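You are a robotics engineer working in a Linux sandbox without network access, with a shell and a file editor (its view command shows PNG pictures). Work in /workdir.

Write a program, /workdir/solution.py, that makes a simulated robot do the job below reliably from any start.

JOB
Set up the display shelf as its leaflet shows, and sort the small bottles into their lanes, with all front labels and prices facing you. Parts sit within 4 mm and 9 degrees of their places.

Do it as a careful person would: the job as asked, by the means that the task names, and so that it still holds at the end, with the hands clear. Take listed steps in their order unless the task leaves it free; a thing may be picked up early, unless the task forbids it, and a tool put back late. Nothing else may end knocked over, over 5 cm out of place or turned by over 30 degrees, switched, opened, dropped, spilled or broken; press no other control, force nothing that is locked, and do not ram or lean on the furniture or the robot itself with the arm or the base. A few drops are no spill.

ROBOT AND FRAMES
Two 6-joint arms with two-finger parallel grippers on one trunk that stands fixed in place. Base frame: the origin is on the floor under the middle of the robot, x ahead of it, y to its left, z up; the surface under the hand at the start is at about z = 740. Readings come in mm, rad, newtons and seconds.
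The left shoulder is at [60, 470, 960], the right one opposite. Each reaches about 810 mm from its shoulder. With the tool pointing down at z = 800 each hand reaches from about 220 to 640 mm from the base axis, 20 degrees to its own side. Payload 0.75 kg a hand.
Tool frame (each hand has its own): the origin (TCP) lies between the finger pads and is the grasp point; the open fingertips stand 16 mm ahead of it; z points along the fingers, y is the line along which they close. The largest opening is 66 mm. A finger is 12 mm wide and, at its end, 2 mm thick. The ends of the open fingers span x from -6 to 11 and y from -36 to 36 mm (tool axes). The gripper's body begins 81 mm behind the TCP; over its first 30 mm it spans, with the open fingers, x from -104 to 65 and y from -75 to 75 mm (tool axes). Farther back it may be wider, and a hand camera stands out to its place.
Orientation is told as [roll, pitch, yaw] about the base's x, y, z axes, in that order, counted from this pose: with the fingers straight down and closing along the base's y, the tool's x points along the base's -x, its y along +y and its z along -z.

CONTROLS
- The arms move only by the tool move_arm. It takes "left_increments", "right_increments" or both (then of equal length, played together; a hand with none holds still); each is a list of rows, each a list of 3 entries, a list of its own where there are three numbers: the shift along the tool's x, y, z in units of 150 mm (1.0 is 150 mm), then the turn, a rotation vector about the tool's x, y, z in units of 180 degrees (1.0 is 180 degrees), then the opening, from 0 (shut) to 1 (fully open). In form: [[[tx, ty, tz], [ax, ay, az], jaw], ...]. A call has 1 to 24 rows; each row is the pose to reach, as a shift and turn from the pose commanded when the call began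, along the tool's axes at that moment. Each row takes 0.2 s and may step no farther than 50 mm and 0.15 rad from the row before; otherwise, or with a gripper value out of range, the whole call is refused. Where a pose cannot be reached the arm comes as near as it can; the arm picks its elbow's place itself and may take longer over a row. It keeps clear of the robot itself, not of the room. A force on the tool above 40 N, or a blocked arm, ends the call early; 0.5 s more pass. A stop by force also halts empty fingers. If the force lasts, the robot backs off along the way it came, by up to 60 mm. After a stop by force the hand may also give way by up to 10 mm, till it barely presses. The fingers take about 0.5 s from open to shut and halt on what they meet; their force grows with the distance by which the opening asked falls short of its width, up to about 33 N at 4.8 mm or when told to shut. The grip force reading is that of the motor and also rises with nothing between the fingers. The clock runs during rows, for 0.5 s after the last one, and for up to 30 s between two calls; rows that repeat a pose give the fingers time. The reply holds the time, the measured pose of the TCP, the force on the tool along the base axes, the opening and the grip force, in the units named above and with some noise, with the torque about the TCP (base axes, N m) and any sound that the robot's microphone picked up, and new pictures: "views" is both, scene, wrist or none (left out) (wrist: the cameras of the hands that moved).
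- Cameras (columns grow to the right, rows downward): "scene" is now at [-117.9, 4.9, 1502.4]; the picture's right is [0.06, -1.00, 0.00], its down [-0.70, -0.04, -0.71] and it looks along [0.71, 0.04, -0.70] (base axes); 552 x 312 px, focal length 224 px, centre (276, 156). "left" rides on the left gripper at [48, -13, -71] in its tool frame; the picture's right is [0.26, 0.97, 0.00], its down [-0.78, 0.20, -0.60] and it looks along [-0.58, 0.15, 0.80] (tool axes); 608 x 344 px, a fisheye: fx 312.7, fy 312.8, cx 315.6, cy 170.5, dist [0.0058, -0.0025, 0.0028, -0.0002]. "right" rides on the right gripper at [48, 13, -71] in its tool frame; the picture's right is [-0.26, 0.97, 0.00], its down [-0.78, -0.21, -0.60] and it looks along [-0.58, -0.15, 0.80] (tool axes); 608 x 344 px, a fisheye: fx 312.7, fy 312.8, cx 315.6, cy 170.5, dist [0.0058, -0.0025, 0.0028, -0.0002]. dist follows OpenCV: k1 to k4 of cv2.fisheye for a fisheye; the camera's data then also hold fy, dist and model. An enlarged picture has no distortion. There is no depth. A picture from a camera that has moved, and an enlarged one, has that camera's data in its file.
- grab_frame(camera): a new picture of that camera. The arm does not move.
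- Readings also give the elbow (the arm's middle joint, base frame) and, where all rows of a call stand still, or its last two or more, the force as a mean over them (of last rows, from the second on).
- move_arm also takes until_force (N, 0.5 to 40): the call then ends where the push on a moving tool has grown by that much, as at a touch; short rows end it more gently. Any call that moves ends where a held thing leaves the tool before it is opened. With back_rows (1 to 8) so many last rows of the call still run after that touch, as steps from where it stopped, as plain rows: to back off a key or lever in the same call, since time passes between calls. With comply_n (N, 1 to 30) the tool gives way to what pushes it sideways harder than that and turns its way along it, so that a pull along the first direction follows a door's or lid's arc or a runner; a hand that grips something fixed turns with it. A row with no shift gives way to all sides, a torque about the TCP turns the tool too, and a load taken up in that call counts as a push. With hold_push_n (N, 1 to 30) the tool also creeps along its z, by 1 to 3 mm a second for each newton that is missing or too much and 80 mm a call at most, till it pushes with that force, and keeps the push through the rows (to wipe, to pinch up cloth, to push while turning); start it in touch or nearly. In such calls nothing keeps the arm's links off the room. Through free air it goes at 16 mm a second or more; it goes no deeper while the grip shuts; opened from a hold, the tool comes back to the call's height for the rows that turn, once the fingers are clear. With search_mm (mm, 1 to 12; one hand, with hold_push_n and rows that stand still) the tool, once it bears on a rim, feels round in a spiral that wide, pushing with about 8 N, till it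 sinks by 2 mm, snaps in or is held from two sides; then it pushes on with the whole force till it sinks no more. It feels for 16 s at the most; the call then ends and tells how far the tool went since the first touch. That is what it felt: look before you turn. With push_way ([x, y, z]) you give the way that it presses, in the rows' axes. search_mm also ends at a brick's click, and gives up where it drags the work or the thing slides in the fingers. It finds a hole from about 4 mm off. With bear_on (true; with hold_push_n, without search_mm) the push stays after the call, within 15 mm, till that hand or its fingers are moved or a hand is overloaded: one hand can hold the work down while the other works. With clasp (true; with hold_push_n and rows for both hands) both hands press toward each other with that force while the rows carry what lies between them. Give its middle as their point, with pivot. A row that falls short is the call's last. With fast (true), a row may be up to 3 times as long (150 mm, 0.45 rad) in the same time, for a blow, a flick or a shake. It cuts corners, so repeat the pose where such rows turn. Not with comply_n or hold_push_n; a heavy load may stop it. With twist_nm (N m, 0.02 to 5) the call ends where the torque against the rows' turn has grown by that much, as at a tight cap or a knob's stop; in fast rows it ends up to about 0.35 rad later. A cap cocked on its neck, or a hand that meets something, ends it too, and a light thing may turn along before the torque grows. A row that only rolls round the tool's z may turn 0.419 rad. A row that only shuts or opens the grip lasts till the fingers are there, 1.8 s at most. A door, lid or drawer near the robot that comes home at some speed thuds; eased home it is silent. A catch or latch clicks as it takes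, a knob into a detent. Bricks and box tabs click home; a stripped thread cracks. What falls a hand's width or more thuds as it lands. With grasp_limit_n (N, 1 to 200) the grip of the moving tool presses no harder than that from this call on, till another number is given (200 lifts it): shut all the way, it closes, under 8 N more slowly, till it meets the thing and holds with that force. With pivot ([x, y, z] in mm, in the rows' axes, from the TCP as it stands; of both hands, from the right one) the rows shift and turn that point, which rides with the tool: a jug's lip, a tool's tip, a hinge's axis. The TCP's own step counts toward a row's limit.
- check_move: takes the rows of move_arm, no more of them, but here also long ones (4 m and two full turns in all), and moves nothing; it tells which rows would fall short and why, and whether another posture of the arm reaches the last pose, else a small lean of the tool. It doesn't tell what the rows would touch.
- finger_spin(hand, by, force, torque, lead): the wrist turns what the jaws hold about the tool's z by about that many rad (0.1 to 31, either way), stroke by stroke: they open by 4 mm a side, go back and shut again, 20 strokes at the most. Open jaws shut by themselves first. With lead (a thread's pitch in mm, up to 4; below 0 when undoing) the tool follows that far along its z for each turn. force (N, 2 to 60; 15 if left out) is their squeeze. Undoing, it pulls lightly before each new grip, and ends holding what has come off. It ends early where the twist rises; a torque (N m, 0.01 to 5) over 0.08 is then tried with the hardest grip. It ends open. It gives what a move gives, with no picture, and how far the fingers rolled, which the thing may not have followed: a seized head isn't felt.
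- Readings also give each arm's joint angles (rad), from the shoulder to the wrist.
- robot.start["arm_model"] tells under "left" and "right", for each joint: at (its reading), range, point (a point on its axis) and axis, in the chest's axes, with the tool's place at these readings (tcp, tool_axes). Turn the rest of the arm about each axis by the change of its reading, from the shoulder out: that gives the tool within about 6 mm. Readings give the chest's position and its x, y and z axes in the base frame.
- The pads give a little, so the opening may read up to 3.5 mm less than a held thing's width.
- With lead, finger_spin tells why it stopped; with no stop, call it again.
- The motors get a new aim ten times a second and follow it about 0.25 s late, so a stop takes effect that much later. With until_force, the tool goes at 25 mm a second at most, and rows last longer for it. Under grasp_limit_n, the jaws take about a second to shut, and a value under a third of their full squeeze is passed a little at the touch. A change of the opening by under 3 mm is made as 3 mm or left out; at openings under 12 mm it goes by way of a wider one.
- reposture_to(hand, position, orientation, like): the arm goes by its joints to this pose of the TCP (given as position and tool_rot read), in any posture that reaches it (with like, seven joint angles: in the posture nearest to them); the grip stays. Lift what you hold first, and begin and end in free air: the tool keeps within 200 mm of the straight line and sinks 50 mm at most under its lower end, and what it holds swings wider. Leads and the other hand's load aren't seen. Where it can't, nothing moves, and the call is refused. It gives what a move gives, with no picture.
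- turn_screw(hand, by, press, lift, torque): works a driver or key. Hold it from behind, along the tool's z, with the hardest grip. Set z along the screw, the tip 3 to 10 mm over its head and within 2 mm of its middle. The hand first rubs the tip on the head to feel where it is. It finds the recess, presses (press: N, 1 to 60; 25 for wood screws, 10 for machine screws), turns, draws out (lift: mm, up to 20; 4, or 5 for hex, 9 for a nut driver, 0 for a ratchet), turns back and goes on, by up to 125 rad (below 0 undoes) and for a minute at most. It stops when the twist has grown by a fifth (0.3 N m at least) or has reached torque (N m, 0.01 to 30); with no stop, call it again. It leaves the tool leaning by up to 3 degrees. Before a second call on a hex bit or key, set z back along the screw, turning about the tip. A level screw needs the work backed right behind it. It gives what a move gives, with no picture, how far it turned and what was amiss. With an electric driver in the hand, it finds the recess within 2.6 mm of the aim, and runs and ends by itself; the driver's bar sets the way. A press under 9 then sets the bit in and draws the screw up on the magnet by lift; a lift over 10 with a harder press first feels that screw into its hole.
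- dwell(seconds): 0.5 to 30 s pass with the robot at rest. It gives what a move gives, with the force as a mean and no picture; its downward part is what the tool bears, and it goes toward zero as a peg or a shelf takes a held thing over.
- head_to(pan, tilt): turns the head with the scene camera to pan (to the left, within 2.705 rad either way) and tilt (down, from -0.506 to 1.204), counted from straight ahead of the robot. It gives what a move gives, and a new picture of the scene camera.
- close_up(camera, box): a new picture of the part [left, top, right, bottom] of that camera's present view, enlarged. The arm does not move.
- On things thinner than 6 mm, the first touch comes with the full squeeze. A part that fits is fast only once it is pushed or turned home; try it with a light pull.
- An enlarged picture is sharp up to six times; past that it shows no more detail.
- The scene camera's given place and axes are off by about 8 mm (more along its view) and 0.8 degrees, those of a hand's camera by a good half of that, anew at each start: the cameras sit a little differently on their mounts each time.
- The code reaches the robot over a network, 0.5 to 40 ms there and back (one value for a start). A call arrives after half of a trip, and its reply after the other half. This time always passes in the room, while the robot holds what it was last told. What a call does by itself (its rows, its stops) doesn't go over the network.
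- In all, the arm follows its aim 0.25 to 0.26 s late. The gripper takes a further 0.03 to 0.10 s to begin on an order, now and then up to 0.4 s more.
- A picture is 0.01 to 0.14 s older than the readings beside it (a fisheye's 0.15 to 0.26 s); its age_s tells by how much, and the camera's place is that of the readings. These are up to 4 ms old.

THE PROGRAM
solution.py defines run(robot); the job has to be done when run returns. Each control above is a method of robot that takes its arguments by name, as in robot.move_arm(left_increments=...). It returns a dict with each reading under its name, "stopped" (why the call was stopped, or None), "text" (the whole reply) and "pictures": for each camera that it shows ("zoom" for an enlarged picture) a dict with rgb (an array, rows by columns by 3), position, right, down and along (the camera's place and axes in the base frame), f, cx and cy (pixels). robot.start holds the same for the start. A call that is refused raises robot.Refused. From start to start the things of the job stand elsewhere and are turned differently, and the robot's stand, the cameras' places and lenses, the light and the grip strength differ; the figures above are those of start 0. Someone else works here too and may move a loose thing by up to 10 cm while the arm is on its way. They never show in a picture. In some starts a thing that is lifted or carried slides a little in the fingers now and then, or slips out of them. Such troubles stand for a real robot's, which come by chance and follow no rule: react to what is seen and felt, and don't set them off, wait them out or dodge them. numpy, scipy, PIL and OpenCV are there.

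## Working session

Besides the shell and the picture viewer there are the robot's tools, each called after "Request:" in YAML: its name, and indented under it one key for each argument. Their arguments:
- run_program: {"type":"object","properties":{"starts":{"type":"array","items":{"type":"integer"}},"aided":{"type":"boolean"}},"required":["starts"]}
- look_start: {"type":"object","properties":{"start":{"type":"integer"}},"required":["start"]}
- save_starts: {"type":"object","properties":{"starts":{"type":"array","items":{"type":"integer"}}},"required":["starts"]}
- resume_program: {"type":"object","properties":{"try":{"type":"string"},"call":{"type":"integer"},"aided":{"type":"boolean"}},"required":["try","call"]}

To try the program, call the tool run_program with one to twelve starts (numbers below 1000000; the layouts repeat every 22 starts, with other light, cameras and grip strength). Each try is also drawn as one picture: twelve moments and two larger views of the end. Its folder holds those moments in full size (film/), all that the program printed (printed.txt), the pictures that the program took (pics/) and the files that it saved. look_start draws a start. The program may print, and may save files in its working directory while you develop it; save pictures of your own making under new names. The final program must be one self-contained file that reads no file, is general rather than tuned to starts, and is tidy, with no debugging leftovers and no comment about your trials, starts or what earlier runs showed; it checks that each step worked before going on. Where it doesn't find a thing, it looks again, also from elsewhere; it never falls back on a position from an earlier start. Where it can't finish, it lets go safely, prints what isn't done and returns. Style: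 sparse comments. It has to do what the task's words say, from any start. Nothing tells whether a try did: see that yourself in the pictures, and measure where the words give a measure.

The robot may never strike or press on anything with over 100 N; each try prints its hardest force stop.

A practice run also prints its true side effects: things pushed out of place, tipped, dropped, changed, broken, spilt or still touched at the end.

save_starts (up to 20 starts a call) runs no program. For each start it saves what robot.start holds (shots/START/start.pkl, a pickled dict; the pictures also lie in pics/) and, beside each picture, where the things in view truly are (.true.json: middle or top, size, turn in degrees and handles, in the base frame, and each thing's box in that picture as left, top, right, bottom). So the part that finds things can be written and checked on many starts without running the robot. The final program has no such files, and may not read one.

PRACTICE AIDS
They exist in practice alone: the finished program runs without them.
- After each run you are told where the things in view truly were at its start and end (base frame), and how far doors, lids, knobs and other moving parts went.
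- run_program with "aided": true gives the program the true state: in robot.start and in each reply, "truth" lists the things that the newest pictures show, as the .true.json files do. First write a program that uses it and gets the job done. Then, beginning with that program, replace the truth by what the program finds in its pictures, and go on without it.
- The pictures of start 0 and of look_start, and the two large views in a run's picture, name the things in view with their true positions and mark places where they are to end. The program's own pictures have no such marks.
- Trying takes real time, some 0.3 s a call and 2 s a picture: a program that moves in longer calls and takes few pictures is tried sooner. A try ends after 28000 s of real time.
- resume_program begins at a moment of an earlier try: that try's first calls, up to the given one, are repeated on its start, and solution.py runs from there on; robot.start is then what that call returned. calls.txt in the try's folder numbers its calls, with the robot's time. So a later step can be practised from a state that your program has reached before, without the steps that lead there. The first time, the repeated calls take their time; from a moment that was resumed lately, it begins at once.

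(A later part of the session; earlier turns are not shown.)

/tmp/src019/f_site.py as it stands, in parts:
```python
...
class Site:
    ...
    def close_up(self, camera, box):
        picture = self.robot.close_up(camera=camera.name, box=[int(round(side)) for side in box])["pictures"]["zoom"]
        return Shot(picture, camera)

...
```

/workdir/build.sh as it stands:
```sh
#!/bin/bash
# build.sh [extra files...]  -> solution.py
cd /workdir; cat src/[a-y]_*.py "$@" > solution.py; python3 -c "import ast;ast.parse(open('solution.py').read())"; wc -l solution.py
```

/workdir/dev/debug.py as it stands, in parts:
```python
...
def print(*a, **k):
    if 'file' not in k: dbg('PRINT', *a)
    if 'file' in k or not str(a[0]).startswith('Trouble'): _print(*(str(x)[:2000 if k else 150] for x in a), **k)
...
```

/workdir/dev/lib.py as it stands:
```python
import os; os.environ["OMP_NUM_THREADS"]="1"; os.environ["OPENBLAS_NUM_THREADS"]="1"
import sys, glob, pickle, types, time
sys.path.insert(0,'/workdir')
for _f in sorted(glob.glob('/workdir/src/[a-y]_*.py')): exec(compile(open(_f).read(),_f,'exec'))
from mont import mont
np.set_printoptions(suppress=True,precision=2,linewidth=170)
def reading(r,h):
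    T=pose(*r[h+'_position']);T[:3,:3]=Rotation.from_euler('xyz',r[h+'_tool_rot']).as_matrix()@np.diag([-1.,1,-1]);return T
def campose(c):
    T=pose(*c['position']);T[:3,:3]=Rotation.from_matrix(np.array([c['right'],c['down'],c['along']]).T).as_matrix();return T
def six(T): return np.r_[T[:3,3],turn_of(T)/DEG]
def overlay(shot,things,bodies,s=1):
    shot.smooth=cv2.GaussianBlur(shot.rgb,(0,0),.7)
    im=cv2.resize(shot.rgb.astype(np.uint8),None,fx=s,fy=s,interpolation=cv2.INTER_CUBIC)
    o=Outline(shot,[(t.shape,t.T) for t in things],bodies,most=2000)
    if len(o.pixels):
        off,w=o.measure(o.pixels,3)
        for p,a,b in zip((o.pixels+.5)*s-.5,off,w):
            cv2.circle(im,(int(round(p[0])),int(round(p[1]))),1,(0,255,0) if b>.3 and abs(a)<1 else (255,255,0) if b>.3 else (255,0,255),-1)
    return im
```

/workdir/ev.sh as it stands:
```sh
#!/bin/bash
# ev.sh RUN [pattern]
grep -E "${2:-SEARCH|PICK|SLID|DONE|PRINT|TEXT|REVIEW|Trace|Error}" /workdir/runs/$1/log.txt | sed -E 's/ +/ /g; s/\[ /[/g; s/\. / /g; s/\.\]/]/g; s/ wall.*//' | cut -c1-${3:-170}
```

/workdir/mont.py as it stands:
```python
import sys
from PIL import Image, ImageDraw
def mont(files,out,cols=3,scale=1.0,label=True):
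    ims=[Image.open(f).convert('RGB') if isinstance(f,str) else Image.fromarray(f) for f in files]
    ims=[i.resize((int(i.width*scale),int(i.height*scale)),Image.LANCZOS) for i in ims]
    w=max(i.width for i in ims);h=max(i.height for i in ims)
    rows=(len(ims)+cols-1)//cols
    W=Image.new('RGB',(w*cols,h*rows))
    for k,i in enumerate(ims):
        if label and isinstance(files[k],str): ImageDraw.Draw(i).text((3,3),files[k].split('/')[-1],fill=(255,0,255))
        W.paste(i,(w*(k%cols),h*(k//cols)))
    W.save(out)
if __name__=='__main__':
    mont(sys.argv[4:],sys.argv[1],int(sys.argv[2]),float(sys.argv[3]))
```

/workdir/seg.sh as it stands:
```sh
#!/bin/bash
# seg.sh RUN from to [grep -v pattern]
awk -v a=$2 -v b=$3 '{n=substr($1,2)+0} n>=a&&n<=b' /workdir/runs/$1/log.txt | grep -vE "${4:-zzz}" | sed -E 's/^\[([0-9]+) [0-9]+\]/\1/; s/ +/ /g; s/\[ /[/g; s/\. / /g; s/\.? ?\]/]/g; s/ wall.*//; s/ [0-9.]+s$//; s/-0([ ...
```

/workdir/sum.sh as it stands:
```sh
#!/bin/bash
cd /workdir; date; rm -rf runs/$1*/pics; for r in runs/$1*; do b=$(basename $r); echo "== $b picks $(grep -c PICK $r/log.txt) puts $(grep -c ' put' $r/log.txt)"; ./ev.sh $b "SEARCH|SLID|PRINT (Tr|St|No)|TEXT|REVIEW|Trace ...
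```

```bash
cd /workdir; ./sum.sh 019 | cut -c1-190
```

```text
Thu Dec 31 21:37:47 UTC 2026
== 019_start141 picks 23 puts 23
[46 13] SEARCH 10011 True 7 set() [0 1 2 3]
[492 607] SLID [-1 -4.3 0.2 -1.7 0.4 0.1]
[789 960] SLID [0.5 0.6 0 0.2 -0.2 -2.9]
[1020 1213] REVIEW 1.6/0 0.5/0 0.5/0 0.4/1 0.6/0 1.7/1 0.4/1 1.0/1 0.4/1 0.9/1 2.2/0 1.1/0 2.9/0 1.8/1 1.8/0 0.7/2 1.7/0 0.9/0 2.4/0 0.8/1
== 019_start145 picks 33 puts 32
[46 11] SEARCH 10011 True 7 set() [0 1 2 3]
[299 449] PRINT Trouble: no divider can be brought right of lane 3.
[305 455] REVIEW None None None None None None None None None None None None None None None None None None None None
[468 652] SLID [-0.4 0.2 -5.2 0.6 0.1 0.1]
[478 664] SLID [0 0.5 5.3 0.5 0 -0 ]
[499 692] SLID [-0.4 0.3 6.1 0.4 0.2 0.3]
[519 710] SLID [0.2 -0.1 -5.9 -0.1 -0 0 ]
[1084 1380] SLID [-4.1 0.4 0 0.1 1.3 -1.4]
[1311 1623] SLID [-0.3 4.8 -2.2 1.7 0.1 -0.4]
[1314 1628] SLID [-1.1 -4 0.3 -1.4 0.4 -0.2]
[1339 1654] REVIEW 1.0/0 0.5/0 0.2/0 0.4/0 0.8/0 0.6/0 0.5/0 0.4/1 0.5/2 1.7/1 1.8/2 1.8/1 2.2/1 1.7/1 1.6/2 0.6/2 1.3/1 2.7/1 1.9/0 1.7/0
== 019_start165 picks 11 puts 3
[44 13] SEARCH 10011 True 6 set() [2 0 1 3]
[173 227] PRINT Trouble: the fingers missed the front guard.
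[180 234] REVIEW 1.2/1 0.5/0 0.8/0 None None None None None None None None None None None None None None None None None
[187 248] PRINT Trouble: the fingers missed the front guard.
[194 254] REVIEW 1.2/1 0.5/0 0.8/0 None None None None None None None None None None None None None None None None None
[201 272] PRINT Trouble: the fingers missed the front guard.
[208 280] REVIEW 1.3/1 0.5/0 0.8/0 None None None None None None None None None None None None None None None None None
[216 298] PRINT Trouble: the fingers missed the front guard.
[223 305] REVIEW 1.3/1 0.5/0 0.8/0 None None None None None None None None None None None None None None None None None
[230 322] PRINT Trouble: the fingers missed the front guard.
[237 330] REVIEW 1.3/1 0.5/0 0.9/0 None None None None None None None None None None None None None None None None None
[244 347] PRINT Trouble: the fingers missed the front guard.
[251 354] REVIEW 1.3/1 0.5/0 0.9/0 None None None None None None None None None None None None None None None None None
[258 371] PRINT Trouble: the fingers missed the front guard.
[265 378] REVIEW 1.3/1 0.5/0 0.9/0 None None None None None None None None None None None None None None None None None
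[272 396] PRINT Trouble: the fingers missed the front guard.
[272 396] PRINT Stopped: the front guard does not get in its slot.
[275 403] PRINT Not done: the front guard in its slot, the bleach ticket at lane 1, the toilet cleaner ticket at lane 2, the bathroom cleaner ticket at lane 3, the floor cleaner ticket at la
== 019_start168 picks 16 puts 12
[45 11] SEARCH 10011 True 7 set() [0 1 2 3]
[361 442] SLID [0 1.6 -2.3 4.1 -0 -0.1]
[484 592] SLID [-0.7 -5.2 -0.6 -2.3 0.4 0.3]
[502 620] TEXT stopped in row 8 (left hand): the held thing left the tool; the commanded pose is now the measured one ["left joints allow a turn about the tool's z of: [4.538, -1.396]", 'sto
[503 620] PRINT Trouble: the left arm stopped: stopped in row 8 (left hand): the held thing left the tool; the commanded pose is now the measured one.
[518 626] SEARCH 10514 False 7 {'toilet cleaner'} [0 1 2 3]
[520 632] SEARCH 520 False 7 {'toilet cleaner'} [0 1 2 3]
[522 636] SEARCH 522 False 7 {'toilet cleaner'} [0 1 2 3]
[524 641] SEARCH 524 False 7 {'toilet cleaner'} [0 1 2 3]
[528 651] SEARCH 528 False 7 {'toilet cleaner'} [0 1 2 3]
[530 656] SEARCH 530 False 7 {'toilet cleaner'} [0 1 2 3]
[532 661] SEARCH 532 False 7 {'toilet cleaner'} [0 1 2 3]
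[532 661] REVIEW 1.8/1 0.9/0 0.8/0 0.2/1 0.8/1 0.4/0 0.4/0 0.4/0 1.4/1 2.0/2 None None None None None None None None None None
[532 661] PRINT Trouble: the toilet cleaner fell and is not found standing.
[546 666] SEARCH 10542 False 7 {'toilet cleaner'} [0 1 2 3]
[548 672] SEARCH 548 False 7 {'toilet cleaner'} [0 1 2 3]
[550 677] SEARCH 550 False 7 {'toilet cleaner'} [0 1 2 3]
[552 682] SEARCH 552 False 7 {'toilet cleaner'} [0 1 2 3]
[556 691] SEARCH 556 False 7 {'toilet cleaner'} [0 1 2 3]
[558 696] SEARCH 558 False 7 {'toilet cleaner'} [0 1 2 3]
[560 701] SEARCH 560 True 7 set() [0 1 2 3]
[560 701] REVIEW 1.6/2 0.8/0 0.8/0 0.2/1 0.8/1 0.4/0 0.3/0 0.4/0 1.4/1 2.0/2 None None None None None None None None None None
[566 712] PRINT Trouble: the toilet cleaner is not where it was.
[580 718] SEARCH 10576 False 7 {'toilet cleaner'} [0 1 2 3]
[582 724] SEARCH 582 False 7 {'toilet cleaner'} [0 1 2 3]
[584 728] SEARCH 584 False 7 {'toilet cleaner'} [0 1 2 3]
[586 733] SEARCH 586 False 7 {'toilet cleaner'} [0 1 2 3]
[590 742] SEARCH 590 False 7 {'toilet cleaner'} [0 1 2 3]
[592 746] SEARCH 592 False 7 {'toilet cleaner'} [0 1 2 3]
[594 751] SEARCH 594 True 7 set() [0 1 2 3]
[594 751] REVIEW 1.6/2 0.8/0 0.8/0 0.2/1 0.8/1 0.4/0 0.3/0 0.5/0 1.4/1 2.0/2 None None None None None None None None None None
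[600 763] PRINT Trouble: the toilet cleaner is not where it was.
[615 772] SEARCH 10611 False 7 {'toilet cleaner'} [0 1 2 3]
[617 779] SEARCH 617 False 7 {'toilet cleaner'} [0 1 2 3]
[619 783] SEARCH 619 False 7 {'toilet cleaner'} [0 1 2 3]
[621 789] SEARCH 621 False 7 {'toilet cleaner'} [0 1 2 3]
[625 798] SEARCH 625 False 7 {'toilet cleaner'} [0 1 2 3]
[627 803] SEARCH 627 False 7 {'toilet cleaner'} [0 1 2 3]
[629 807] SEARCH 629 False 7 {'toilet cleaner'} [0 1 2 3]
[629 807] REVIEW 1.6/2 0.8/0 0.9/0 0.2/1 0.7/1 0.4/0 0.3/0 0.5/0 1.3/1 2.0/2 None None None None None None None None None None
[629 807] PRINT Trouble: no toilet cleaner can be brought in the front of lane 1.
[643 814] SEARCH 10639 False 7 {'toilet cleaner'} [0 1 2 3]
[645 821] SEARCH 645 False 7 {'toilet cleaner'} [0 1 2 3]
[647 825] SEARCH 647 False 7 {'toilet cleaner'} [0 1 2 3]
[649 830] SEARCH 649 False 7 {'toilet cleaner'} [0 1 2 3]
[653 838] SEARCH 653 False 7 {'toilet cleaner'} [0 1 2 3]
[655 844] SEARCH 655 False 7 {'toilet cleaner'} [0 1 2 3]
[657 849] SEARCH 657 False 7 {'toilet cleaner'} [0 1 2 3]
[657 849] REVIEW 1.7/2 0.8/0 0.9/0 0.3/1 0.7/1 0.4/0 0.3/0 0.5/0 1.3/1 2.0/2 None None None None None None None None None None
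[657 849] PRINT Trouble: no toilet cleaner can be brought in the front of lane 1.
[671 854] SEARCH 10667 False 7 {'toilet cleaner'} [0 1 2 3]
[673 860] SEARCH 673 False 7 {'toilet cleaner'} [0 1 2 3]
[675 864] SEARCH 675 False 7 {'toilet cleaner'} [0 1 2 3]
[677 869] SEARCH 677 False 7 {'toilet cleaner'} [0 1 2 3]
[681 878] SEARCH 681 False 7 {'toilet cleaner'} [0 1 2 3]
[683 883] SEARCH 683 False 7 {'toilet cleaner'} [0 1 2 3]
[685 888] SEARCH 685 True 7 set() [0 1 2 3]
[685 888] REVIEW 1.7/3 0.7/0 0.9/0 0.3/1 0.3/1 0.4/0 0.3/0 0.5/0 1.3/1 2.0/2 None None None None None None None None None None
[689 895] PRINT Trouble: the toilet cleaner is not where it was.
[704 902] SEARCH 10700 False 7 {'toilet cleaner'} [0 1 2 3]
[706 909] SEARCH 706 False 7 {'toilet cleaner'} [0 1 2 3]
[708 913] SEARCH 708 False 7 {'toilet cleaner'} [0 1 2 3]
[710 918] SEARCH 710 False 7 {'toilet cleaner'} [0 1 2 3]
[714 927] SEARCH 714 False 7 {'toilet cleaner'} [0 1 2 3]
[716 931] SEARCH 716 False 7 {'toilet cleaner'} [0 1 2 3]
[718 935] SEARCH 718 False 7 {'toilet cleaner'} [0 1 2 3]
[718 935] REVIEW 1.7/3 0.7/0 0.9/0 0.3/1 0.3/1 0.4/0 0.3/0 0.5/0 1.3/1 2.0/2 None None None None None None None None None None
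[718 935] PRINT Trouble: no toilet cleaner can be brought in the front of lane 1.
[718 935] PRINT Stopped: the toilet cleaner does not get in the front of lane 1.
[720 941] PRINT Not done: the toilet cleaner in the front of lane 1, the bathroom cleaner in the back of lane 2, the bathroom cleaner in the middle of lane 2, the bathroom cleaner in the fro
== 019_start170 picks 23 puts 23
[45 14] SEARCH 10011 True 7 set() [0 1 2 3]
[245 284] SLID [-0.2 0.1 -6.4 -0.1 0.2 -0 ]
[282 331] SLID [-0.4 0.1 -4.1 -0.6 -0.2 -0.2]
[529 624] SLID [-3 2.8 -0.1 0.9 0.9 -1.5]
[589 686] SLID [-2.2 3.4 0 1.2 0.8 0 ]
[975 1124] SLID [-1.5 3.9 0.1 1.4 0.6 -0.1]
[985 1138] REVIEW 1.2/0 0.9/3 0.6/0 0.5/0 0.3/0 0.5/0 0.4/0 0.4/1 0.5/1 0.8/2 1.0/1 0.3/0 1.7/0 1.2/0 1.7/1 0.9/1 2.2/3 1.3/0 1.5/1 1.5/1
== 019_start174 picks 26 puts 25
[45 11] SEARCH 10011 True 7 set() [0 1 2 3]
[263 326] SLID [0.2 0.2 -5.8 0.4 -0 0 ]
[488 594] SLID [-0.1 -4.2 0.1 -1.6 0.1 0.1]
[709 850] TEXT stopped in row 8 (left hand): the held thing left the tool; the commanded pose is now the measured one ["left joints allow a turn about the tool's z of: [1.745, -4.363]", 'sto
[710 851] PRINT Trouble: the left arm stopped: stopped in row 8 (left hand): the held thing left the tool; the commanded pose is now the measured one.
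[722 857] SEARCH 10720 True 7 set() [0 1 2 3]
[722 857] REVIEW 2.4/1 0.7/0 0.5/0 0.1/0 0.5/0 0.5/0 0.6/0 0.7/0 1.4/1 0.9/2 1.2/2 0.6/0 1.0/0 2.2/0 None None None None None None
[849 1009] SLID [0.1 0.1 -0.3 0 -0 3.1]
[861 1021] SLID [-3.6 1.9 -0.1 0.6 1.1 1.6]
[1026 1201] SLID [-2.8 2.5 -9.1 0.1 0.5 -0.7]
[1118 1310] REVIEW 2.4/1 0.7/0 0.5/0 0.1/0 0.5/0 0.5/0 0.7/0 0.8/0 1.4/1 0.8/2 1.1/2 0.6/0 1.0/0 2.1/0 1.0/3 1.7/2 1.4/0 1.3/0 1.4/1 2.4/1
```

```bash
cd /workdir; cat last.sh ev.sh; ./last.sh 019_start165 158 190 200 | head -90
```

```text
#!/bin/bash
# last.sh RUN from to : like seg.sh, but one line per look (all shares + final error)
/workdir/seg.sh $1 $2 $3 "things|plan" 200 | awk '$2=="fit"{ for(i=4;i<=NF;i++) if($i ~ /^(-?\.[0-9]+|None|0|1\.0)$/){sh=$i;break}; s=s" "substr($3,1,1)sh; n=$1; if(c++<2){e=$0; if(!sub(/.* e \[/,"e [",e)) e=""}; next} {if(s){print n s,e; s="";c=0}; print} END{if(s)print n s,e}' | cut -c1-${4:-120}
#!/bin/bash
# ev.sh RUN [pattern]
grep -E "${2:-SEARCH|PICK|SLID|DONE|PRINT|TEXT|REVIEW|Trace|Error}" /workdir/runs/$1/log.txt | sed -E 's/ +/ /g; s/\[ /[/g; s/\. / /g; s/\.\]/]/g; s/ wall.*//' | cut -c1-${3:-170}
159 s.94 l.82 s.95 l.83 e [4 -6 0] yaw 0 tilt 0/0
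159 release [.4 .6 -1.1 0 .6 -1] [-.1 .1 -.2]
160 go left [546 187 793] err [.2 0 0] [0 0 0] w 3.0 F[2.3, -1.7, 7.4]
161 grip left 15.0 15.0 .1 shift [-.2 .2 -.1 -.1 0 0]
162 go left [546 187 841] err [-1.5 .3 -3.7] [.1 .5 -.1] w 15.0 
164 s.93 l.77 s.94 l.78 e [2.9 -6.1 1] yaw 0 tilt 0/0
164 DONE divider [.4 .5 -.1 0 .1 -.1] e [2.9 -6.1 1] yaw 0 tilt 0/0
164 PICK left front guard [409 107 758 0 -35 -1] tool z [.57, .0, -.82] x [.01, 1.0, .01] at [0 -32 37] room .49
165 go left [544 187 853] err [.4 .1 -2.4] [.1 .1 -.1] w 15.0 
166 go left [388 75 851] err [-.2 -.7 1.2] [0 0 -.1] w 15.0 
167 go left [388 75 821] err [-1.1 -1.5 1.5] [-.3 -.3 -.3] w 15.0 
169 sNone lNone 
170 go left [388 75 788] err [-.2 -1.6 -.4] [-.3 0 .2] w 15.0 
171 go left [388 75 788] err [.5 .9 0] [.1 .1 -.1] w 15.0 
172 grip left 0 .0 18.9 shift [.2 .2 -.1 0 0 0]
173 grip left 15.0 15.0 .0 shift [.1 .2 -.1 0 .1 .1]
173 PRINT Trouble: the fingers missed the front guard.
174 go left [388 76 833] err [-.2 .3 .4] [0 .1 .1] w 15.0 
175 go left [250 540 1080] err [-.6 -.5 1.2] [.4 -.3 -.1] w 15.0 
177 s.83 s.84 s.89 s.89 s.89 s.89 s.83 s.83 s.94 e [3.5 -5.7 -.2] yaw -1 tilt 0/0
177 label -10 doubt 51
178 s.93 s.81 s.89 s.91 s.91 s.92 s.94 s.81 s.82 s.92 e [4.3 -5.9 1] yaw 0 tilt 0/0
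178 label 3 doubt 4
178 s.9 s.89 e [1.7 -7 .1] yaw -2 tilt 0/0
178 label 1 doubt 4
180 s.9 s.9 s.86 s.86 s.89 s.91 s.93 s.91 s.91 s.69 s.67 s.66 s.95 s.96 e [2.8 -6.3 .5] yaw 0 tilt 0/0
180 REVIEW 1.2/1 .5/0 .8/0 None None None None None None None None None None None None None None None None None shelf [411.9 109 740 0 0 .1]
180 PICK left front guard [408 106 757 0 -34 -1] tool z [.55, .18, -.82] x [-.09, .98, .15] at [0 51 36] room .49
181 go left [389 158 835] err [.8 2.5 -1.6] [0 .4 .3] w 15.0 
182 go left [389 158 820] err [-.8 .2 .5] [.2 .3 .2] w 15.0 
184 s.84 lNone s.88 l.78 
185 go left [388 158 788] err [1.2 -.6 .1] [-.2 .1 -.2] w 15.0 
186 grip left 0 .0 18.0 shift [.3 -.6 1.1 -.2 .1 -.5]
187 grip left 15.0 14.6 .0 shift [1.7 1.4 1.3 0 .4 0]
187 PRINT Trouble: the fingers missed the front guard.
188 go left [391 160 832] err [.7 .1 1.5] [-.1 -.1 .2] w 15.0 
189 go left [250 540 1080] err [.8 .8 -.4] [.3 .2 .3] w 15.0 
```

View /workdir/runs/019_start168/film.png

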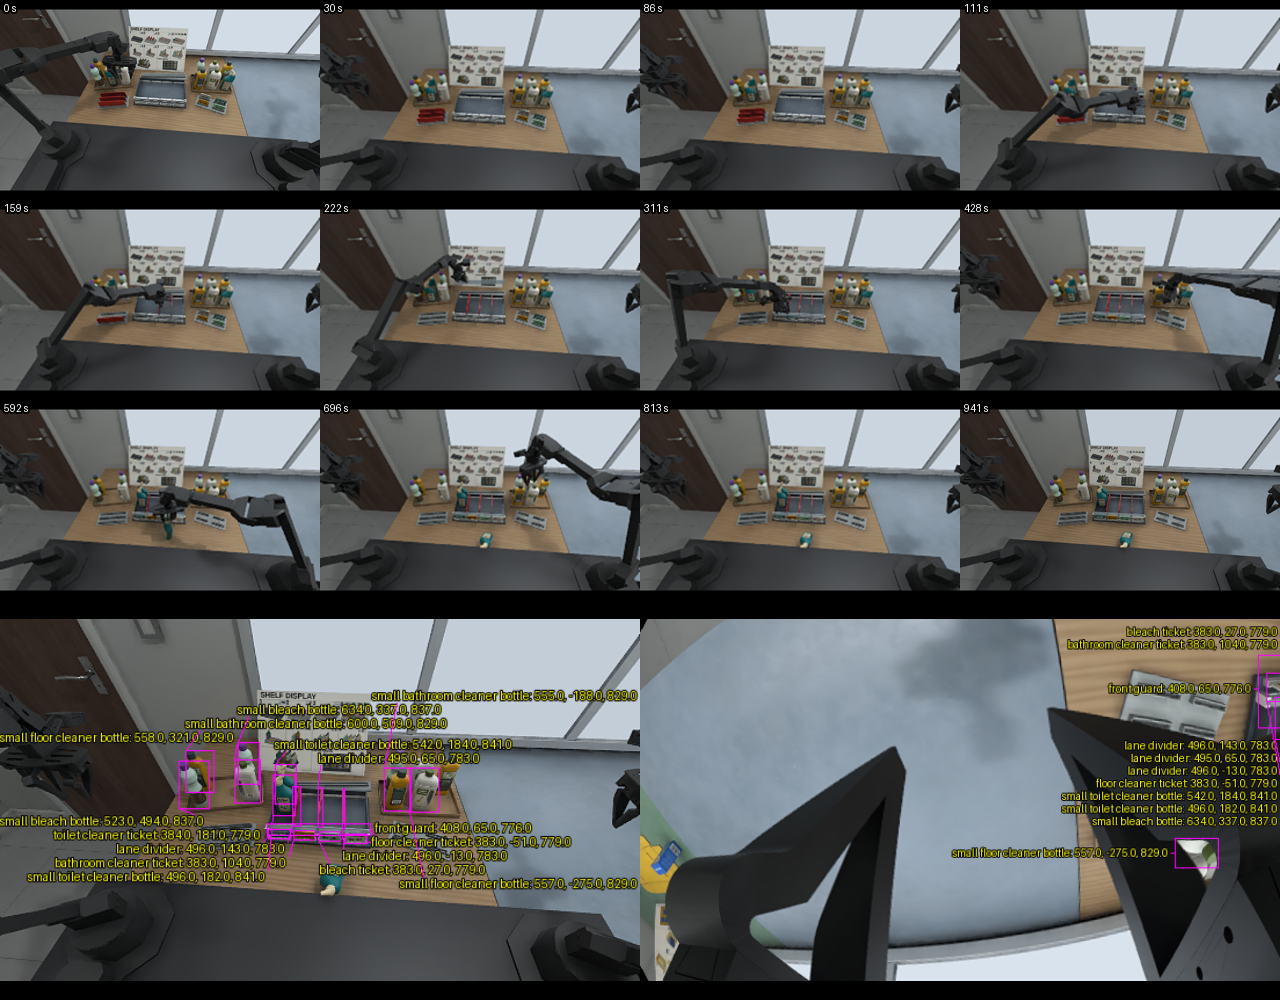

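```bash
cd /workdir; ./last.sh 019_start168 476 504 200; echo; ./last.sh 019_start174 703 711 200; echo; grep -n "fit" runs/019_start165/log.txt | sed -n '1,400p' | grep -iE "stand|guard" | head -20 | sed -E 's/ +/ /g' | cut -c1-170
```

```text
476 s.57 r.71 s.59 r.71 s.6 r.75 
476 put
477 go right [302 5 893] err [.6 -.1 -4.4] [-.4 .1 .2] w 24.2 
478 go right [302 5 893] err [-.6 -.7 -4.1] [-.5 .3 -.1] w 24.2 
479 go right [302 5 893] err [-.1 -.4 -1.3] [.1 -.2 .1] w 24.2 
481 s.49 r.72 s.51 r.74 s.54 r.65 
482 go right [302 5 883] err [1.1 .6 5.7] [.4 -.2 .4] w 24.2 F[1.5, .7, 6.8]
484 s.52 r.6 s.52 r.67 s.55 r.64 
484 SLID [-.7 -5.2 -.6 -2.3 .4 .3]
484 release [-1.1 -3 1.1 -1.1 -3 1.1] [-2 .6 .7]
485 go right [303 6 889] err [.2 .1 -.3] [0 0 0] w 24.2 F[1.9, 2.7, 6.3]
486 grip right 48 48.1 .1 shift [-.3 .3 -.1 -.1 -.1 0]
487 go right [304 6 938] err [-.5 1.5 2.7] [.1 -.2 .2] w 48.1 
489 s.61 r.74 s.62 r.76 s.63 r.71 
489 DONE toilet [.2 -.4 .4 0 .1 -1.3]
489 PICK left toilet [290 0 740 0 0 -61] tool z [-.3, -.49, -.82] x [-.43, -.7, .57] at [-3 15 144] room .42
490 go right [302 8 956] err [.4 .3 2.5] [0 -.1 .1] w 48.1 
491 go right [250 -540 1080] err [-1.5 .8 -2.4] [-.1 -.3 -.1] w 48.1 
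493 go left [301 10 951] err [.2 -.5 -5.7] [.5 0 .2] w 47.8 
494 go left [301 10 936] err [-.3 .5 -2.1] [.6 .2 -.1] w 47.8 
496 s.62 l.79 s.63 l.79 s.64 l.8 
497 go left [301 9 884] err [-1.6 1.7 -.2] [0 .3 -.1] w 47.8 
498 go left [301 9 884] err [1.9 -1.1 .1] [.1 -.1 .3] w 47.8 
499 go left [301 9 884] err [-1 1.7 -1.9] [.2 0 -.2] w 47.8 
500 go left [301 9 884] err [-.2 -.7 2.5] [-.2 -.1 -.3] w 47.8 
501 grip left 0 23.9 32.5 shift [.2 -.5 0 .1 .1 -.1]
502 TEXT stopped in row 8 (left hand): the held thing left the tool; the commanded pose is now the measured one ["left joints allow a turn about the tool's z of: [4.538, -1.396]", 'stopped in row 8 (l
503 PRINT Trouble: the left arm stopped: stopped in row 8 (left hand): the held thing left the tool; the commanded pose is now the measured one.
504 grip left 0 .0 24.4 shift [.2 -.1 -.1 .1 0 -.1]

703 go left [510 510 958] err [-.3 .2 .4] [.1 0 -.1] w 49.2 
705 s.85 l.98 s.85 l.98 e [-6 4.7 .1] yaw -2 tilt 0/0
705 label 2 doubt 4
705 label 0 doubt 6
706 go left [510 510 958] err [-.4 -.7 -.4] [-.2 .1 -.1] w 49.2 
707 go left [510 510 922] err [0 .9 -.3] [.1 .2 .4] w 49.2 
708 grip left 0 24.8 32.7 shift [-.3 .3 1.5 -.3 .3 .2]
709 TEXT stopped in row 8 (left hand): the held thing left the tool; the commanded pose is now the measured one ["left joints allow a turn about the tool's z of: [1.745, -4.363]", 'stopped in row 8 (l
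710 PRINT Trouble: the left arm stopped: stopped in row 8 (left hand): the held thing left the tool; the commanded pose is now the measured one.
711 grip left 0 .0 23.8 shift [.1 .1 -.2 -.1 0 0]

95:[39 13] fit scene divider stand 0.92 [ 1.6 0.2 0. -0. -0. -0.9] 0.1s
96:[40 13] fit scene divider stand 0.95 [-0.1 -0.2 0. -0. -0. -0.1] 0.0s
100:[41 13] fit scene ticket stand 0.91 [-0.2 -0.6 -0.1 0. -0. 1.1] 0.1s
101:[42 13] fit scene ticket stand 0.95 [ 0.2 -0.2 -0.1 0. 0. -0.1] 0.0s
108:[44 13] fit scene front guard 0.55 [-0.7 0. -0.1 0. -4.5 0. ] 0.0s
109:[44 13] fit scene front guard 0.56 [-0.7 0.2 -0.1 0. -4.6 0. ] 0.0s
110:[44 13] fit scene front guard 0.73 [ -2.8 -2.4 1. 0.3 -34. -0.9] 0.0s
333:[169 222] fit scene front guard None FAIL 0.0s
334:[169 222] fit left front guard None FAIL 0.0s
375:[179 234] fit scene front guard 0.69 [-0.9 -0.2 0.2 0.1 0.6 0.3] 0.0s
376:[179 234] fit scene front guard 0.67 [-0.8 -0.2 0.2 0.1 0.3 0.3] 0.0s
377:[179 234] fit scene front guard 0.66 [ 0. -0. 0.7 0.3 0. 0. ] 0.0s
386:[184 243] fit scene front guard 0.84 [-0.1 0.1 -0. -0. 0. 0.1] 0.0s
387:[184 243] fit left front guard None FAIL 0.0s
388:[184 243] fit scene front guard 0.88 [-1.7 -0. 0. -0. -0. 1. ] 0.0s
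389:[184 243] fit left front guard 0.78 [ 4.3 0.1 0.8 0. -6.6 0.1] 0.0s
428:[193 254] fit scene front guard 0.71 [-0.6 -0.1 -0. -0. 0.1 0.2] 0.0s
429:[193 254] fit scene front guard 0.92 [-1. -0.8 -1. -1.2 -0.2 0.5] 0.0s
438:[198 267] fit scene front guard None FAIL 0.0s
439:[198 267] fit left front guard None FAIL 0.0s
```

```bash
cd /workdir; cat dev/snap.py; ls runs/019_start165/snap | grep png | sort -n | head -45 | tr '\n' ' '
```

```text
from lib import *
KINDS={k.name:k for k in [DIVIDER,GUARD,*TICKETS,*BOTTLES]}
KINDS.update({k.name.split()[0]+' ticket':k for k in TICKETS})
def shape_of(n): return KINDS[n].shape if n in KINDS else stand_shape(*STANDS[n]) if n in STANDS else {'shelf':SHELF,'leaflet':LEAFLET}.get(n,TRAY)
def load(run,i,B=None):
    d=pickle.load(open(f'/workdir/runs/{run}/snap/{i}.pkl','rb'));B=B or Belief()
    s=Shot(dict(rgb=cv2.imread(f'/workdir/runs/{run}/snap/{i}.png')[...,::-1],f=d['f'],cx=d['centre'][0]+.5,cy=d['centre'][1]+.5),Frame(B,d['cam'],spread(.3,.3,.3,.05,.05,.05),name=d['name']))
    d['th']=[types.SimpleNamespace(name=n,T=T,shape=shape_of(n)) for n,T in d['things']]
    d['rob']=[(PLATFORM,np.eye(4))]
    for side,T,w,bs,held in d['arms']: d['rob']+=[(finger_shape(w),T)]+([] if side==d['name'] else list(zip((PALM,LINK,LINK),bs)))
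    return s,d
if __name__=='__main__':
    ims=[];sc=float(sys.argv[2])
    for a in sys.argv[3:]:
        s,d=load(sys.argv[1],int(a.rstrip('r')))
        ims.append(cv2.resize(s.rgb.astype(np.uint8),None,fx=sc,fy=sc,interpolation=cv2.INTER_AREA) if a[-1]=='r' else overlay(s,d['th'],[(t.shape,t.T) for t in d['th']]+d['rob'],sc))
    mont(ims,'/workdir/m.png',min(len(ims),max(1,int(1900/(608*sc)))))
8.png 9.png 10.png 11.png 12.png 13.png 14.png 15.png 16.png 17.png 18.png 19.png 20.png 21.png 22.png 23.png 24.png 25.png 26.png 27.png 28.png 29.png 30.png 31.png 32.png 33.png 34.png 35.png 36.png 37.png 38.png 39.png 40.png 41.png 42.png 43.png 44.png 46.png 48.png 50.png 52.png 56.png 58.png 60.png 62.png 
```

```bash
cd /workdir; sed -n 100,111p runs/019_start165/log.txt | sed -E 's/ +/ /g' | cut -c1-150; cd dev; python3 snap.py 019_start165 1.3 10011r
```

```text
[41 13] fit scene ticket stand 0.91 [-0.2 -0.6 -0.1 0. -0. 1.1] 0.1s
[42 13] fit scene ticket stand 0.95 [ 0.2 -0.2 -0.1 0. 0. -0.1] 0.0s
[43 13] fit scene bleach ticket 0.93 [ 0.2 0. -0.1 0. -0.4 0.4] est-true [ 5.7 -6.5 0.1] yaw 1 tilt 0/0 0.0s
[43 13] fit scene bathroom cleaner ticket 0.96 [-0.1 0.1 -0. 0. -0.1 0.1] est-true [ 4.4 -6.5 0.1] yaw 1 tilt 0/0 0.0s
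[43 13] fit scene toilet cleaner ticket 0.91 [ 0.1 0.3 -0.1 0. -0.3 0.1] est-true [ 5.6 -5.7 0.1] yaw 1 tilt 0/0 0.0s
[43 13] fit scene toilet cleaner ticket 0.91 [ 0.1 0.3 -0.1 0. -0.3 0.2] est-true [ 5.6 -5.7 0.1] yaw 1 tilt 0/0 0.0s
[43 13] fit scene floor cleaner ticket 0.91 [ 0.1 0.2 -0. 0. -0.4 0.1] est-true [ 4.5 -6.8 0.1] yaw 1 tilt 0/0 0.0s
[43 13] fit scene floor cleaner ticket 0.91 [ 0.2 0.2 -0. 0. -0.5 0.2] est-true [ 4.5 -6.8 0.1] yaw 1 tilt 1/0 0.0s
[44 13] fit scene front guard 0.55 [-0.7 0. -0.1 0. -4.5 0. ] 0.0s
[44 13] fit scene front guard 0.56 [-0.7 0.2 -0.1 0. -4.6 0. ] 0.0s
[44 13] fit scene front guard 0.73 [ -2.8 -2.4 1. 0.3 -34. -0.9] 0.0s
[44 13] SEARCH 10011 True 6 set() [2 0 1 3]
```

View /workdir/m.png

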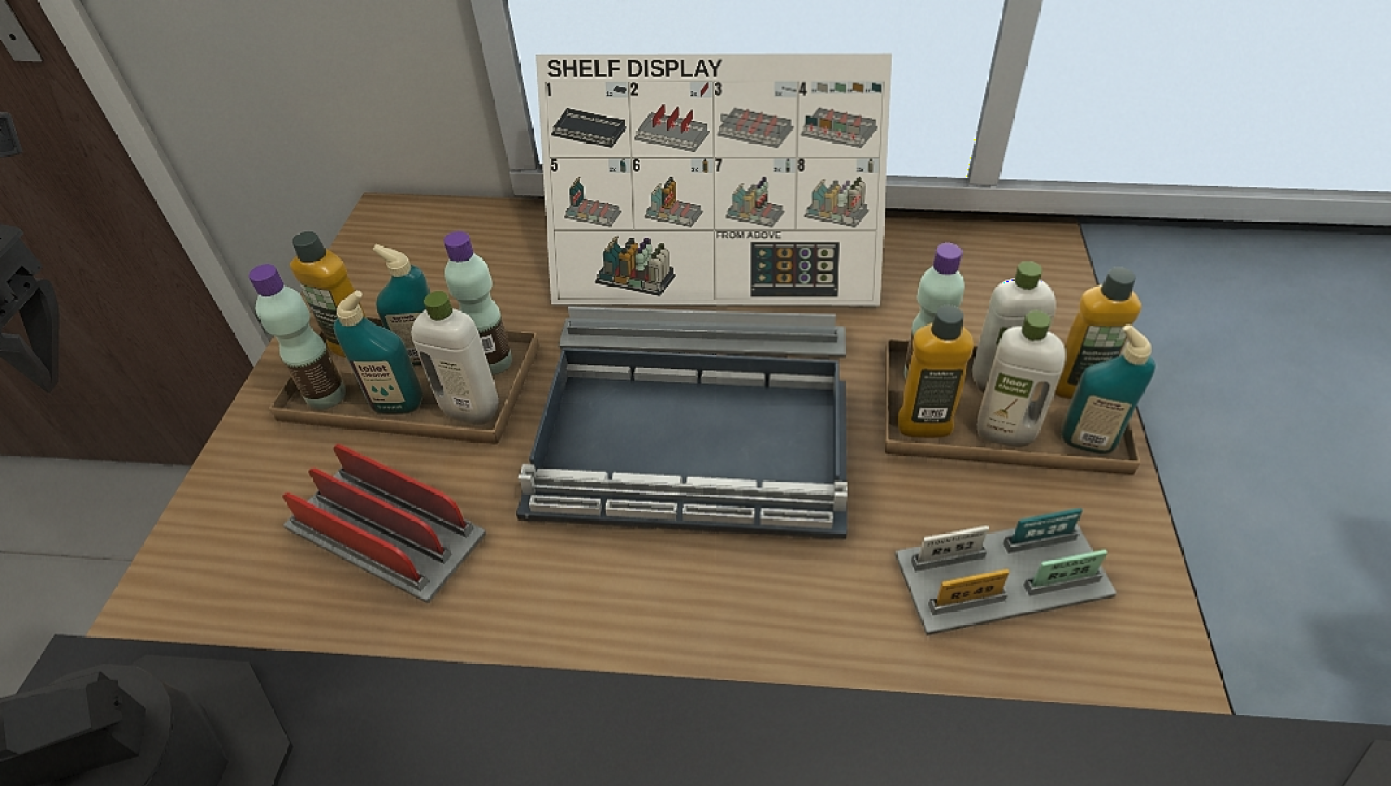

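```bash
cd /workdir; grep -E "leaflet|shelf" runs/019_start165/log.txt | head -8 | sed -E 's/ +/ /g' | cut -c1-150; for r in runs/01[789]*; do echo $(basename $r) $(grep -E "fit scene leaflet" $r/log.txt | awk '{print $6}'); done; cd dev; python3 snap.py 019_start165 1.5 13 13r
```

```text
[11 13] fit scene shelf 0.78 [-0.6 -2.6 4.1 -0.6 -0. 0.3] 0.1s
[12 13] fit scene shelf 0.85 [-0.3 -0. 0.3 -0.1 0. -0.1] 0.1s
[12 13] fit scene leaflet 0.6 [ 0.9 4.7 0. -0. 0. -1. ] 0.1s
[13 13] fit scene leaflet 0.58 [ 0.1 -0.4 0. -0. 0. 0.3] 0.0s
[180 234] REVIEW 1.2/1 0.5/0 0.8/0 None None None None None None None None None None None None None None None None None shelf [411.9 109. 740. -0. 0. 
[194 254] REVIEW 1.2/1 0.5/0 0.8/0 None None None None None None None None None None None None None None None None None shelf [412. 109. 740. -0. 0. 0
[208 280] REVIEW 1.3/1 0.5/0 0.8/0 None None None None None None None None None None None None None None None None None shelf [411.9 108.9 740. -0. 0.
[223 305] REVIEW 1.3/1 0.5/0 0.8/0 None None None None None None None None None None None None None None None None None shelf [412. 108.9 740. -0. 0. 
017_start100 0.99 0.99
017_start114 0.91 0.9
017_start116 0.9 0.91
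017_start125 0.94 0.94
017_start128 0.94 0.94
017_start96 0.97 0.97
018_start135 0.93 0.93
018_start139 0.94 0.93
018_start141 0.93 0.92
018_start142 0.92 0.92
018_start145 0.86 0.75
018_start153 0.89 0.89
019_start141 0.93 0.92
019_start145 0.86 0.75
019_start165 0.6 0.58
019_start168 0.94 0.93
019_start170 0.91 0.93
019_start174 0.93 0.92
```

View /workdir/m.png

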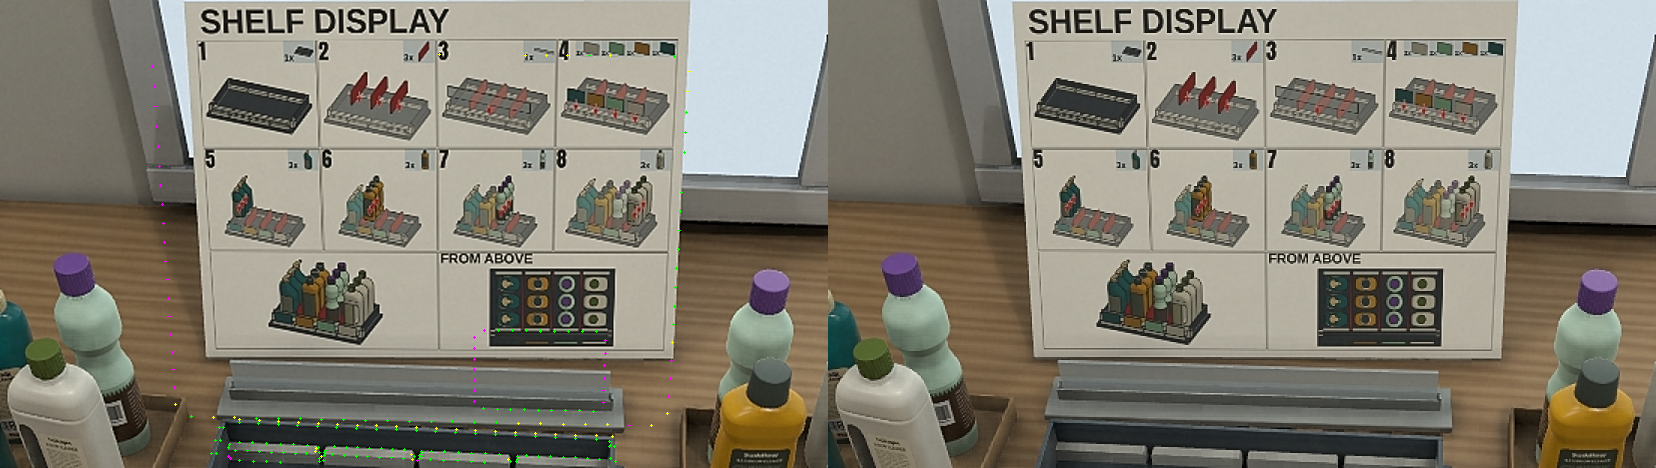

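```bash
cd /workdir; sed -n '498,508p' runs/019_start168/calls.txt | cut -c1-160; ./last.sh 019_start168 504 508 200; grep -c "left the tool;.*\[" runs/01[2-9]*/log.txt | grep -v ':0'; cat > solution.py <<'EOF'
import cv2
def run(robot):
    for k,(c,b) in enumerate((("scene",[200,150,370,246]),("left",[85,70,546,330]))):
        r=robot.close_up(camera=c,box=b)
        cv2.imwrite(f"z{k}.png",r["pictures"]["zoom"]["rgb"][...,::-1])
    print([t for t in r.get("truth",[]) if 'toilet cleaner bottle' in t['name']])
    print(robot.start["left_grip_width"], robot.start["left_position"])
EOF
```

```text
498 614.0 s move_arm
499 615.2 s move_arm
500 616.3 s move_arm
501 617.2 s move_arm
502 619.5 s move_arm
503 620.2 s reposture_to
504 621.0 s move_arm
505 625.4 s move_arm
506 626.1 s reposture_to
507 626.1 s close_up
508 626.4 s close_up
504 grip left 0 .0 24.4 shift [.2 -.1 -.1 .1 0 -.1]
505 go left [250 540 1080] err [-1.2 .1 .7] [.1 -.2 -.1] w .0 
507 s.75 s.77 s.82 s.83 s.84 s.85 s.94 e [3.1 -7.6 -.6] yaw -1 tilt 0/0
507 label 0 doubt 61
508 s.95 s.95 s.94 s.92 s.91 s.88 s.88 s.98 s.85 s.86 s.82 s.84 s.93 e [3.5 -5.8 1.1] yaw 0 tilt 0/0
508 label -6 doubt 32
508 s.87 s.87 s.89 s.9 s.95 
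runs/018_start145/log.txt:2
runs/019_start168/log.txt:1
runs/019_start174/log.txt:1
```

Request:
resume_program:
  try: "019_start168"
  call: 502
  aided: true

```text
start 168: the program ran to its end; ended at 620 s after 2 calls; force stops 0; side effects: shelf toilet2 is still touched; picture: runs/020_start168/film.png
truly, at the start (base frame, mm): lane divider middle [351.0, 356.0, 775.0], turned -81.0 degrees; lane divider middle [384.0, 362.0, 775.0], turned -81.0 degrees; lane divider middle [418.0, 367.0, 775.0], turned -81.0 degrees; front guard middle [640.0, 60.0, 768.0], turned -86.0 degrees; toilet cleaner ticket middle [425.0, -313.0, 771.0], turned -108.0 degrees; bathroom cleaner ticket middle [410.0, -207.0, 771.0], turned -108.0 degrees; bleach ticket middle [379.0, -298.0, 771.0], turned -108.0 degrees; floor cleaner ticket middle [455.0, -222.0, 771.0], turned -108.0 degrees; small bleach bottle middle [523.0, 494.0, 837.0], turned 61.0 degrees; small toilet cleaner bottle middle [540.0, 409.0, 829.0], turned -71.0 degrees; small floor cleaner bottle middle [558.0, 321.0, 829.0], turned 93.0 degrees; small bathroom cleaner bottle middle [599.0, 509.0, 829.0], turned -93.0 degrees; small toilet cleaner bottle middle [617.0, 422.0, 829.0], turned 116.0 degrees; small bleach bottle middle [634.0, 337.0, 837.0], turned -149.0 degrees; small bathroom cleaner bottle middle [555.0, -188.0, 829.0], turned 97.0 degrees; small floor cleaner bottle middle [557.0, -275.0, 829.0], turned -99.0 degrees
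truly, at the end (base frame, mm): lane divider middle [496.0, 143.0, 783.0], turned 180.0 degrees; lane divider middle [495.0, 65.0, 783.0], turned -180.0 degrees; lane divider middle [496.0, -13.0, 783.0], turned 0.0 degrees; front guard middle [408.0, 65.0, 776.0], turned -90.0 degrees; toilet cleaner ticket middle [384.0, 181.0, 779.0], turned -90.0 degrees; bathroom cleaner ticket middle [383.0, 104.0, 779.0], turned -90.0 degrees; bleach ticket middle [383.0, 27.0, 779.0], turned -90.0 degrees; floor cleaner ticket middle [383.0, -51.0, 779.0], turned -90.0 degrees; small bleach bottle middle [523.0, 494.0, 837.0], turned 61.0 degrees; small toilet cleaner bottle middle [542.0, 184.0, 841.0], turned -87.0 degrees; small floor cleaner bottle middle [558.0, 321.0, 829.0], turned 93.0 degrees; small bathroom cleaner bottle middle [600.0, 509.0, 829.0], turned -93.0 degrees; small toilet cleaner bottle middle [496.0, 182.0, 841.0], turned -89.0 degrees; small bleach bottle middle [634.0, 337.0, 837.0], turned -149.0 degrees; small bathroom cleaner bottle middle [555.0, -188.0, 829.0], turned 97.0 degrees; small floor cleaner bottle middle [557.0, -275.0, 829.0], turned -99.0 degrees
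[{'name': 'small toilet cleaner bottle', 'centre': [542.0, 184.0, 841.0], 'size': [62.0, 40.0, 170.0], 'yaw': -87.0, 'tilt': 0, 'foot_top_z': [756.0, 926.0]}, {'name': 'small toilet cleaner bottle', 'centre': [496.0, 182.0, 841.0], 'size': [62.0, 40.0, 170.0], 'yaw': -89.0, 'tilt': 0, 'foot_top_z': [756.0, 926.0]}]
0.0 [297.1, 11.6, 917.6]
```

```bash
cd /workdir; ./build.sh dev/debug.py; python3 -c "
import cv2
from mont import mont
mont([cv2.imread(f'runs/020_start168/z{k}.png')[...,::-1] for k in (0,1)]+[cv2.imread('runs/019_start168/snap/%d.png'%k)[...,::-1] for k in (495,496)],'m.png',2)"
```

```text
1996 solution.py
```

View /workdir/m.png

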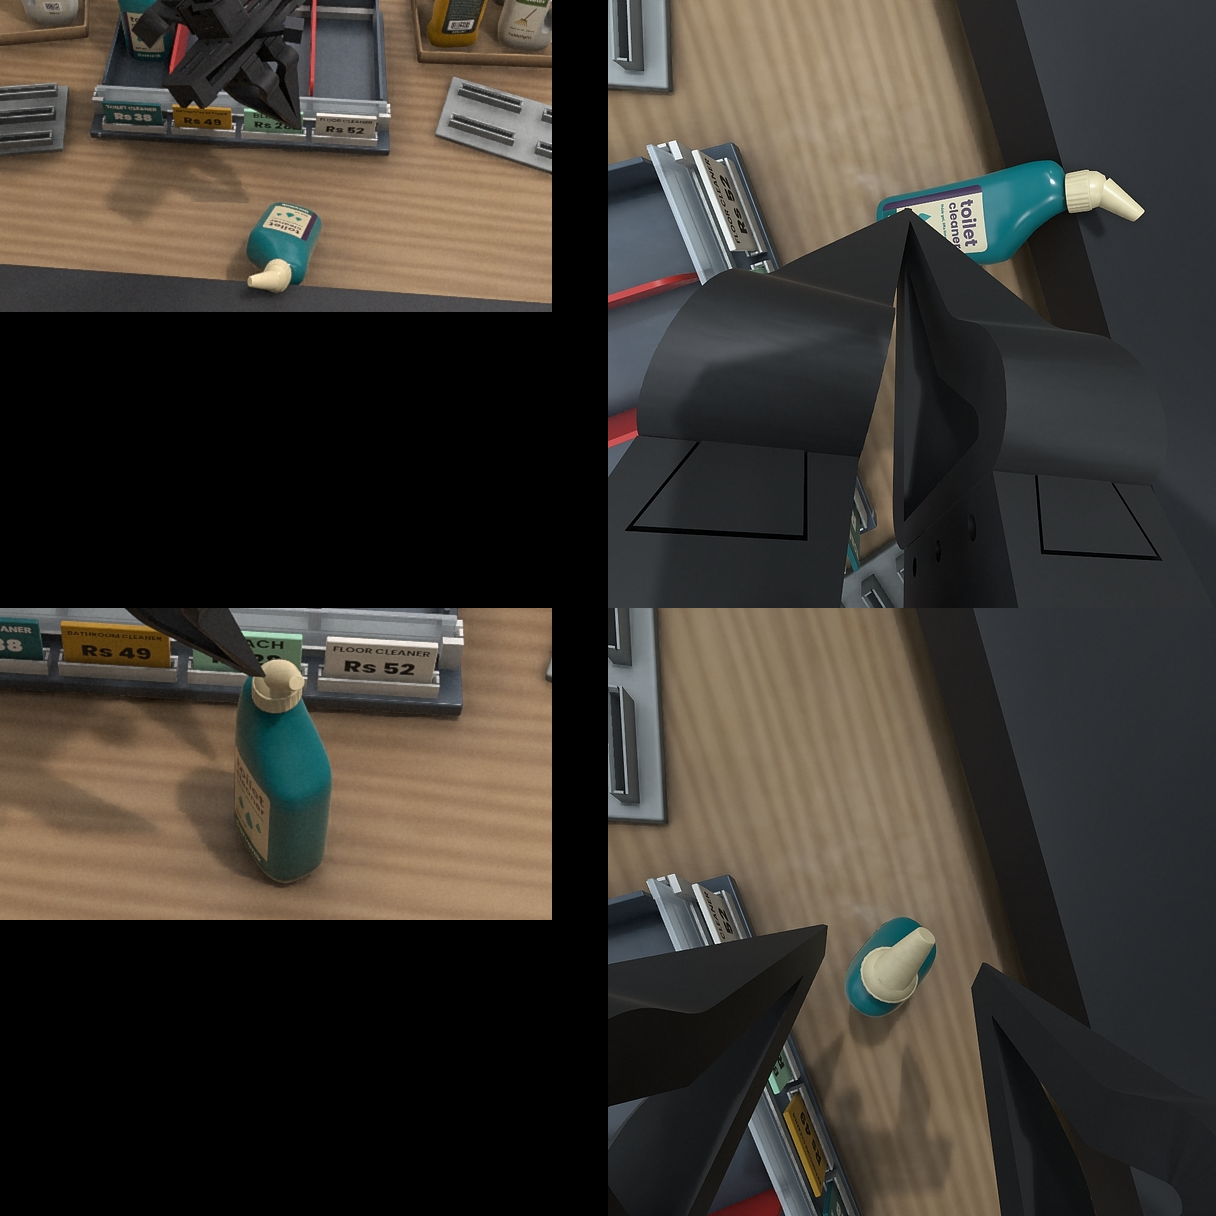

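```bash
cd /workdir; cat > dev/exp_slip.py <<'EOF'
import cv2, numpy as np, time
from scipy.spatial.transform import Rotation
def run(robot):
    n=[0]
    def pics():
        time.sleep(.25)
        for c,b in (("scene",[200,150,370,246]),("left",[85,70,546,125])):
            r=robot.close_up(camera=c,box=b)
            cv2.imwrite(f"z{n[0]}.png",r["pictures"]["zoom"]["rgb"][...,::-1]); n[0]+=1
    def show(r): print(r["time"],r["left_position"],r["left_grip_width"],r["left_finger_force"],r["stopped"])
    R=Rotation.from_euler('xyz',robot.start['left_tool_rot']).as_matrix()@np.diag([-1.,1,-1])
    o=19/66
    show(robot.move_arm(left_increments=[[[0,0,0],[0,0,0],o]]))
    hs=[1.2,4,8.5,13.5,18.5,23.5,28.5,33,36,37]
    show(robot.move_arm(left_increments=[[(R[2]*h/150).tolist(),[0,0,0],o] for h in hs]))
    pics()
    show(robot.dwell(seconds=1.5))
    pics()
EOF
cp dev/exp_slip.py solution.py
```

```text
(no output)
```

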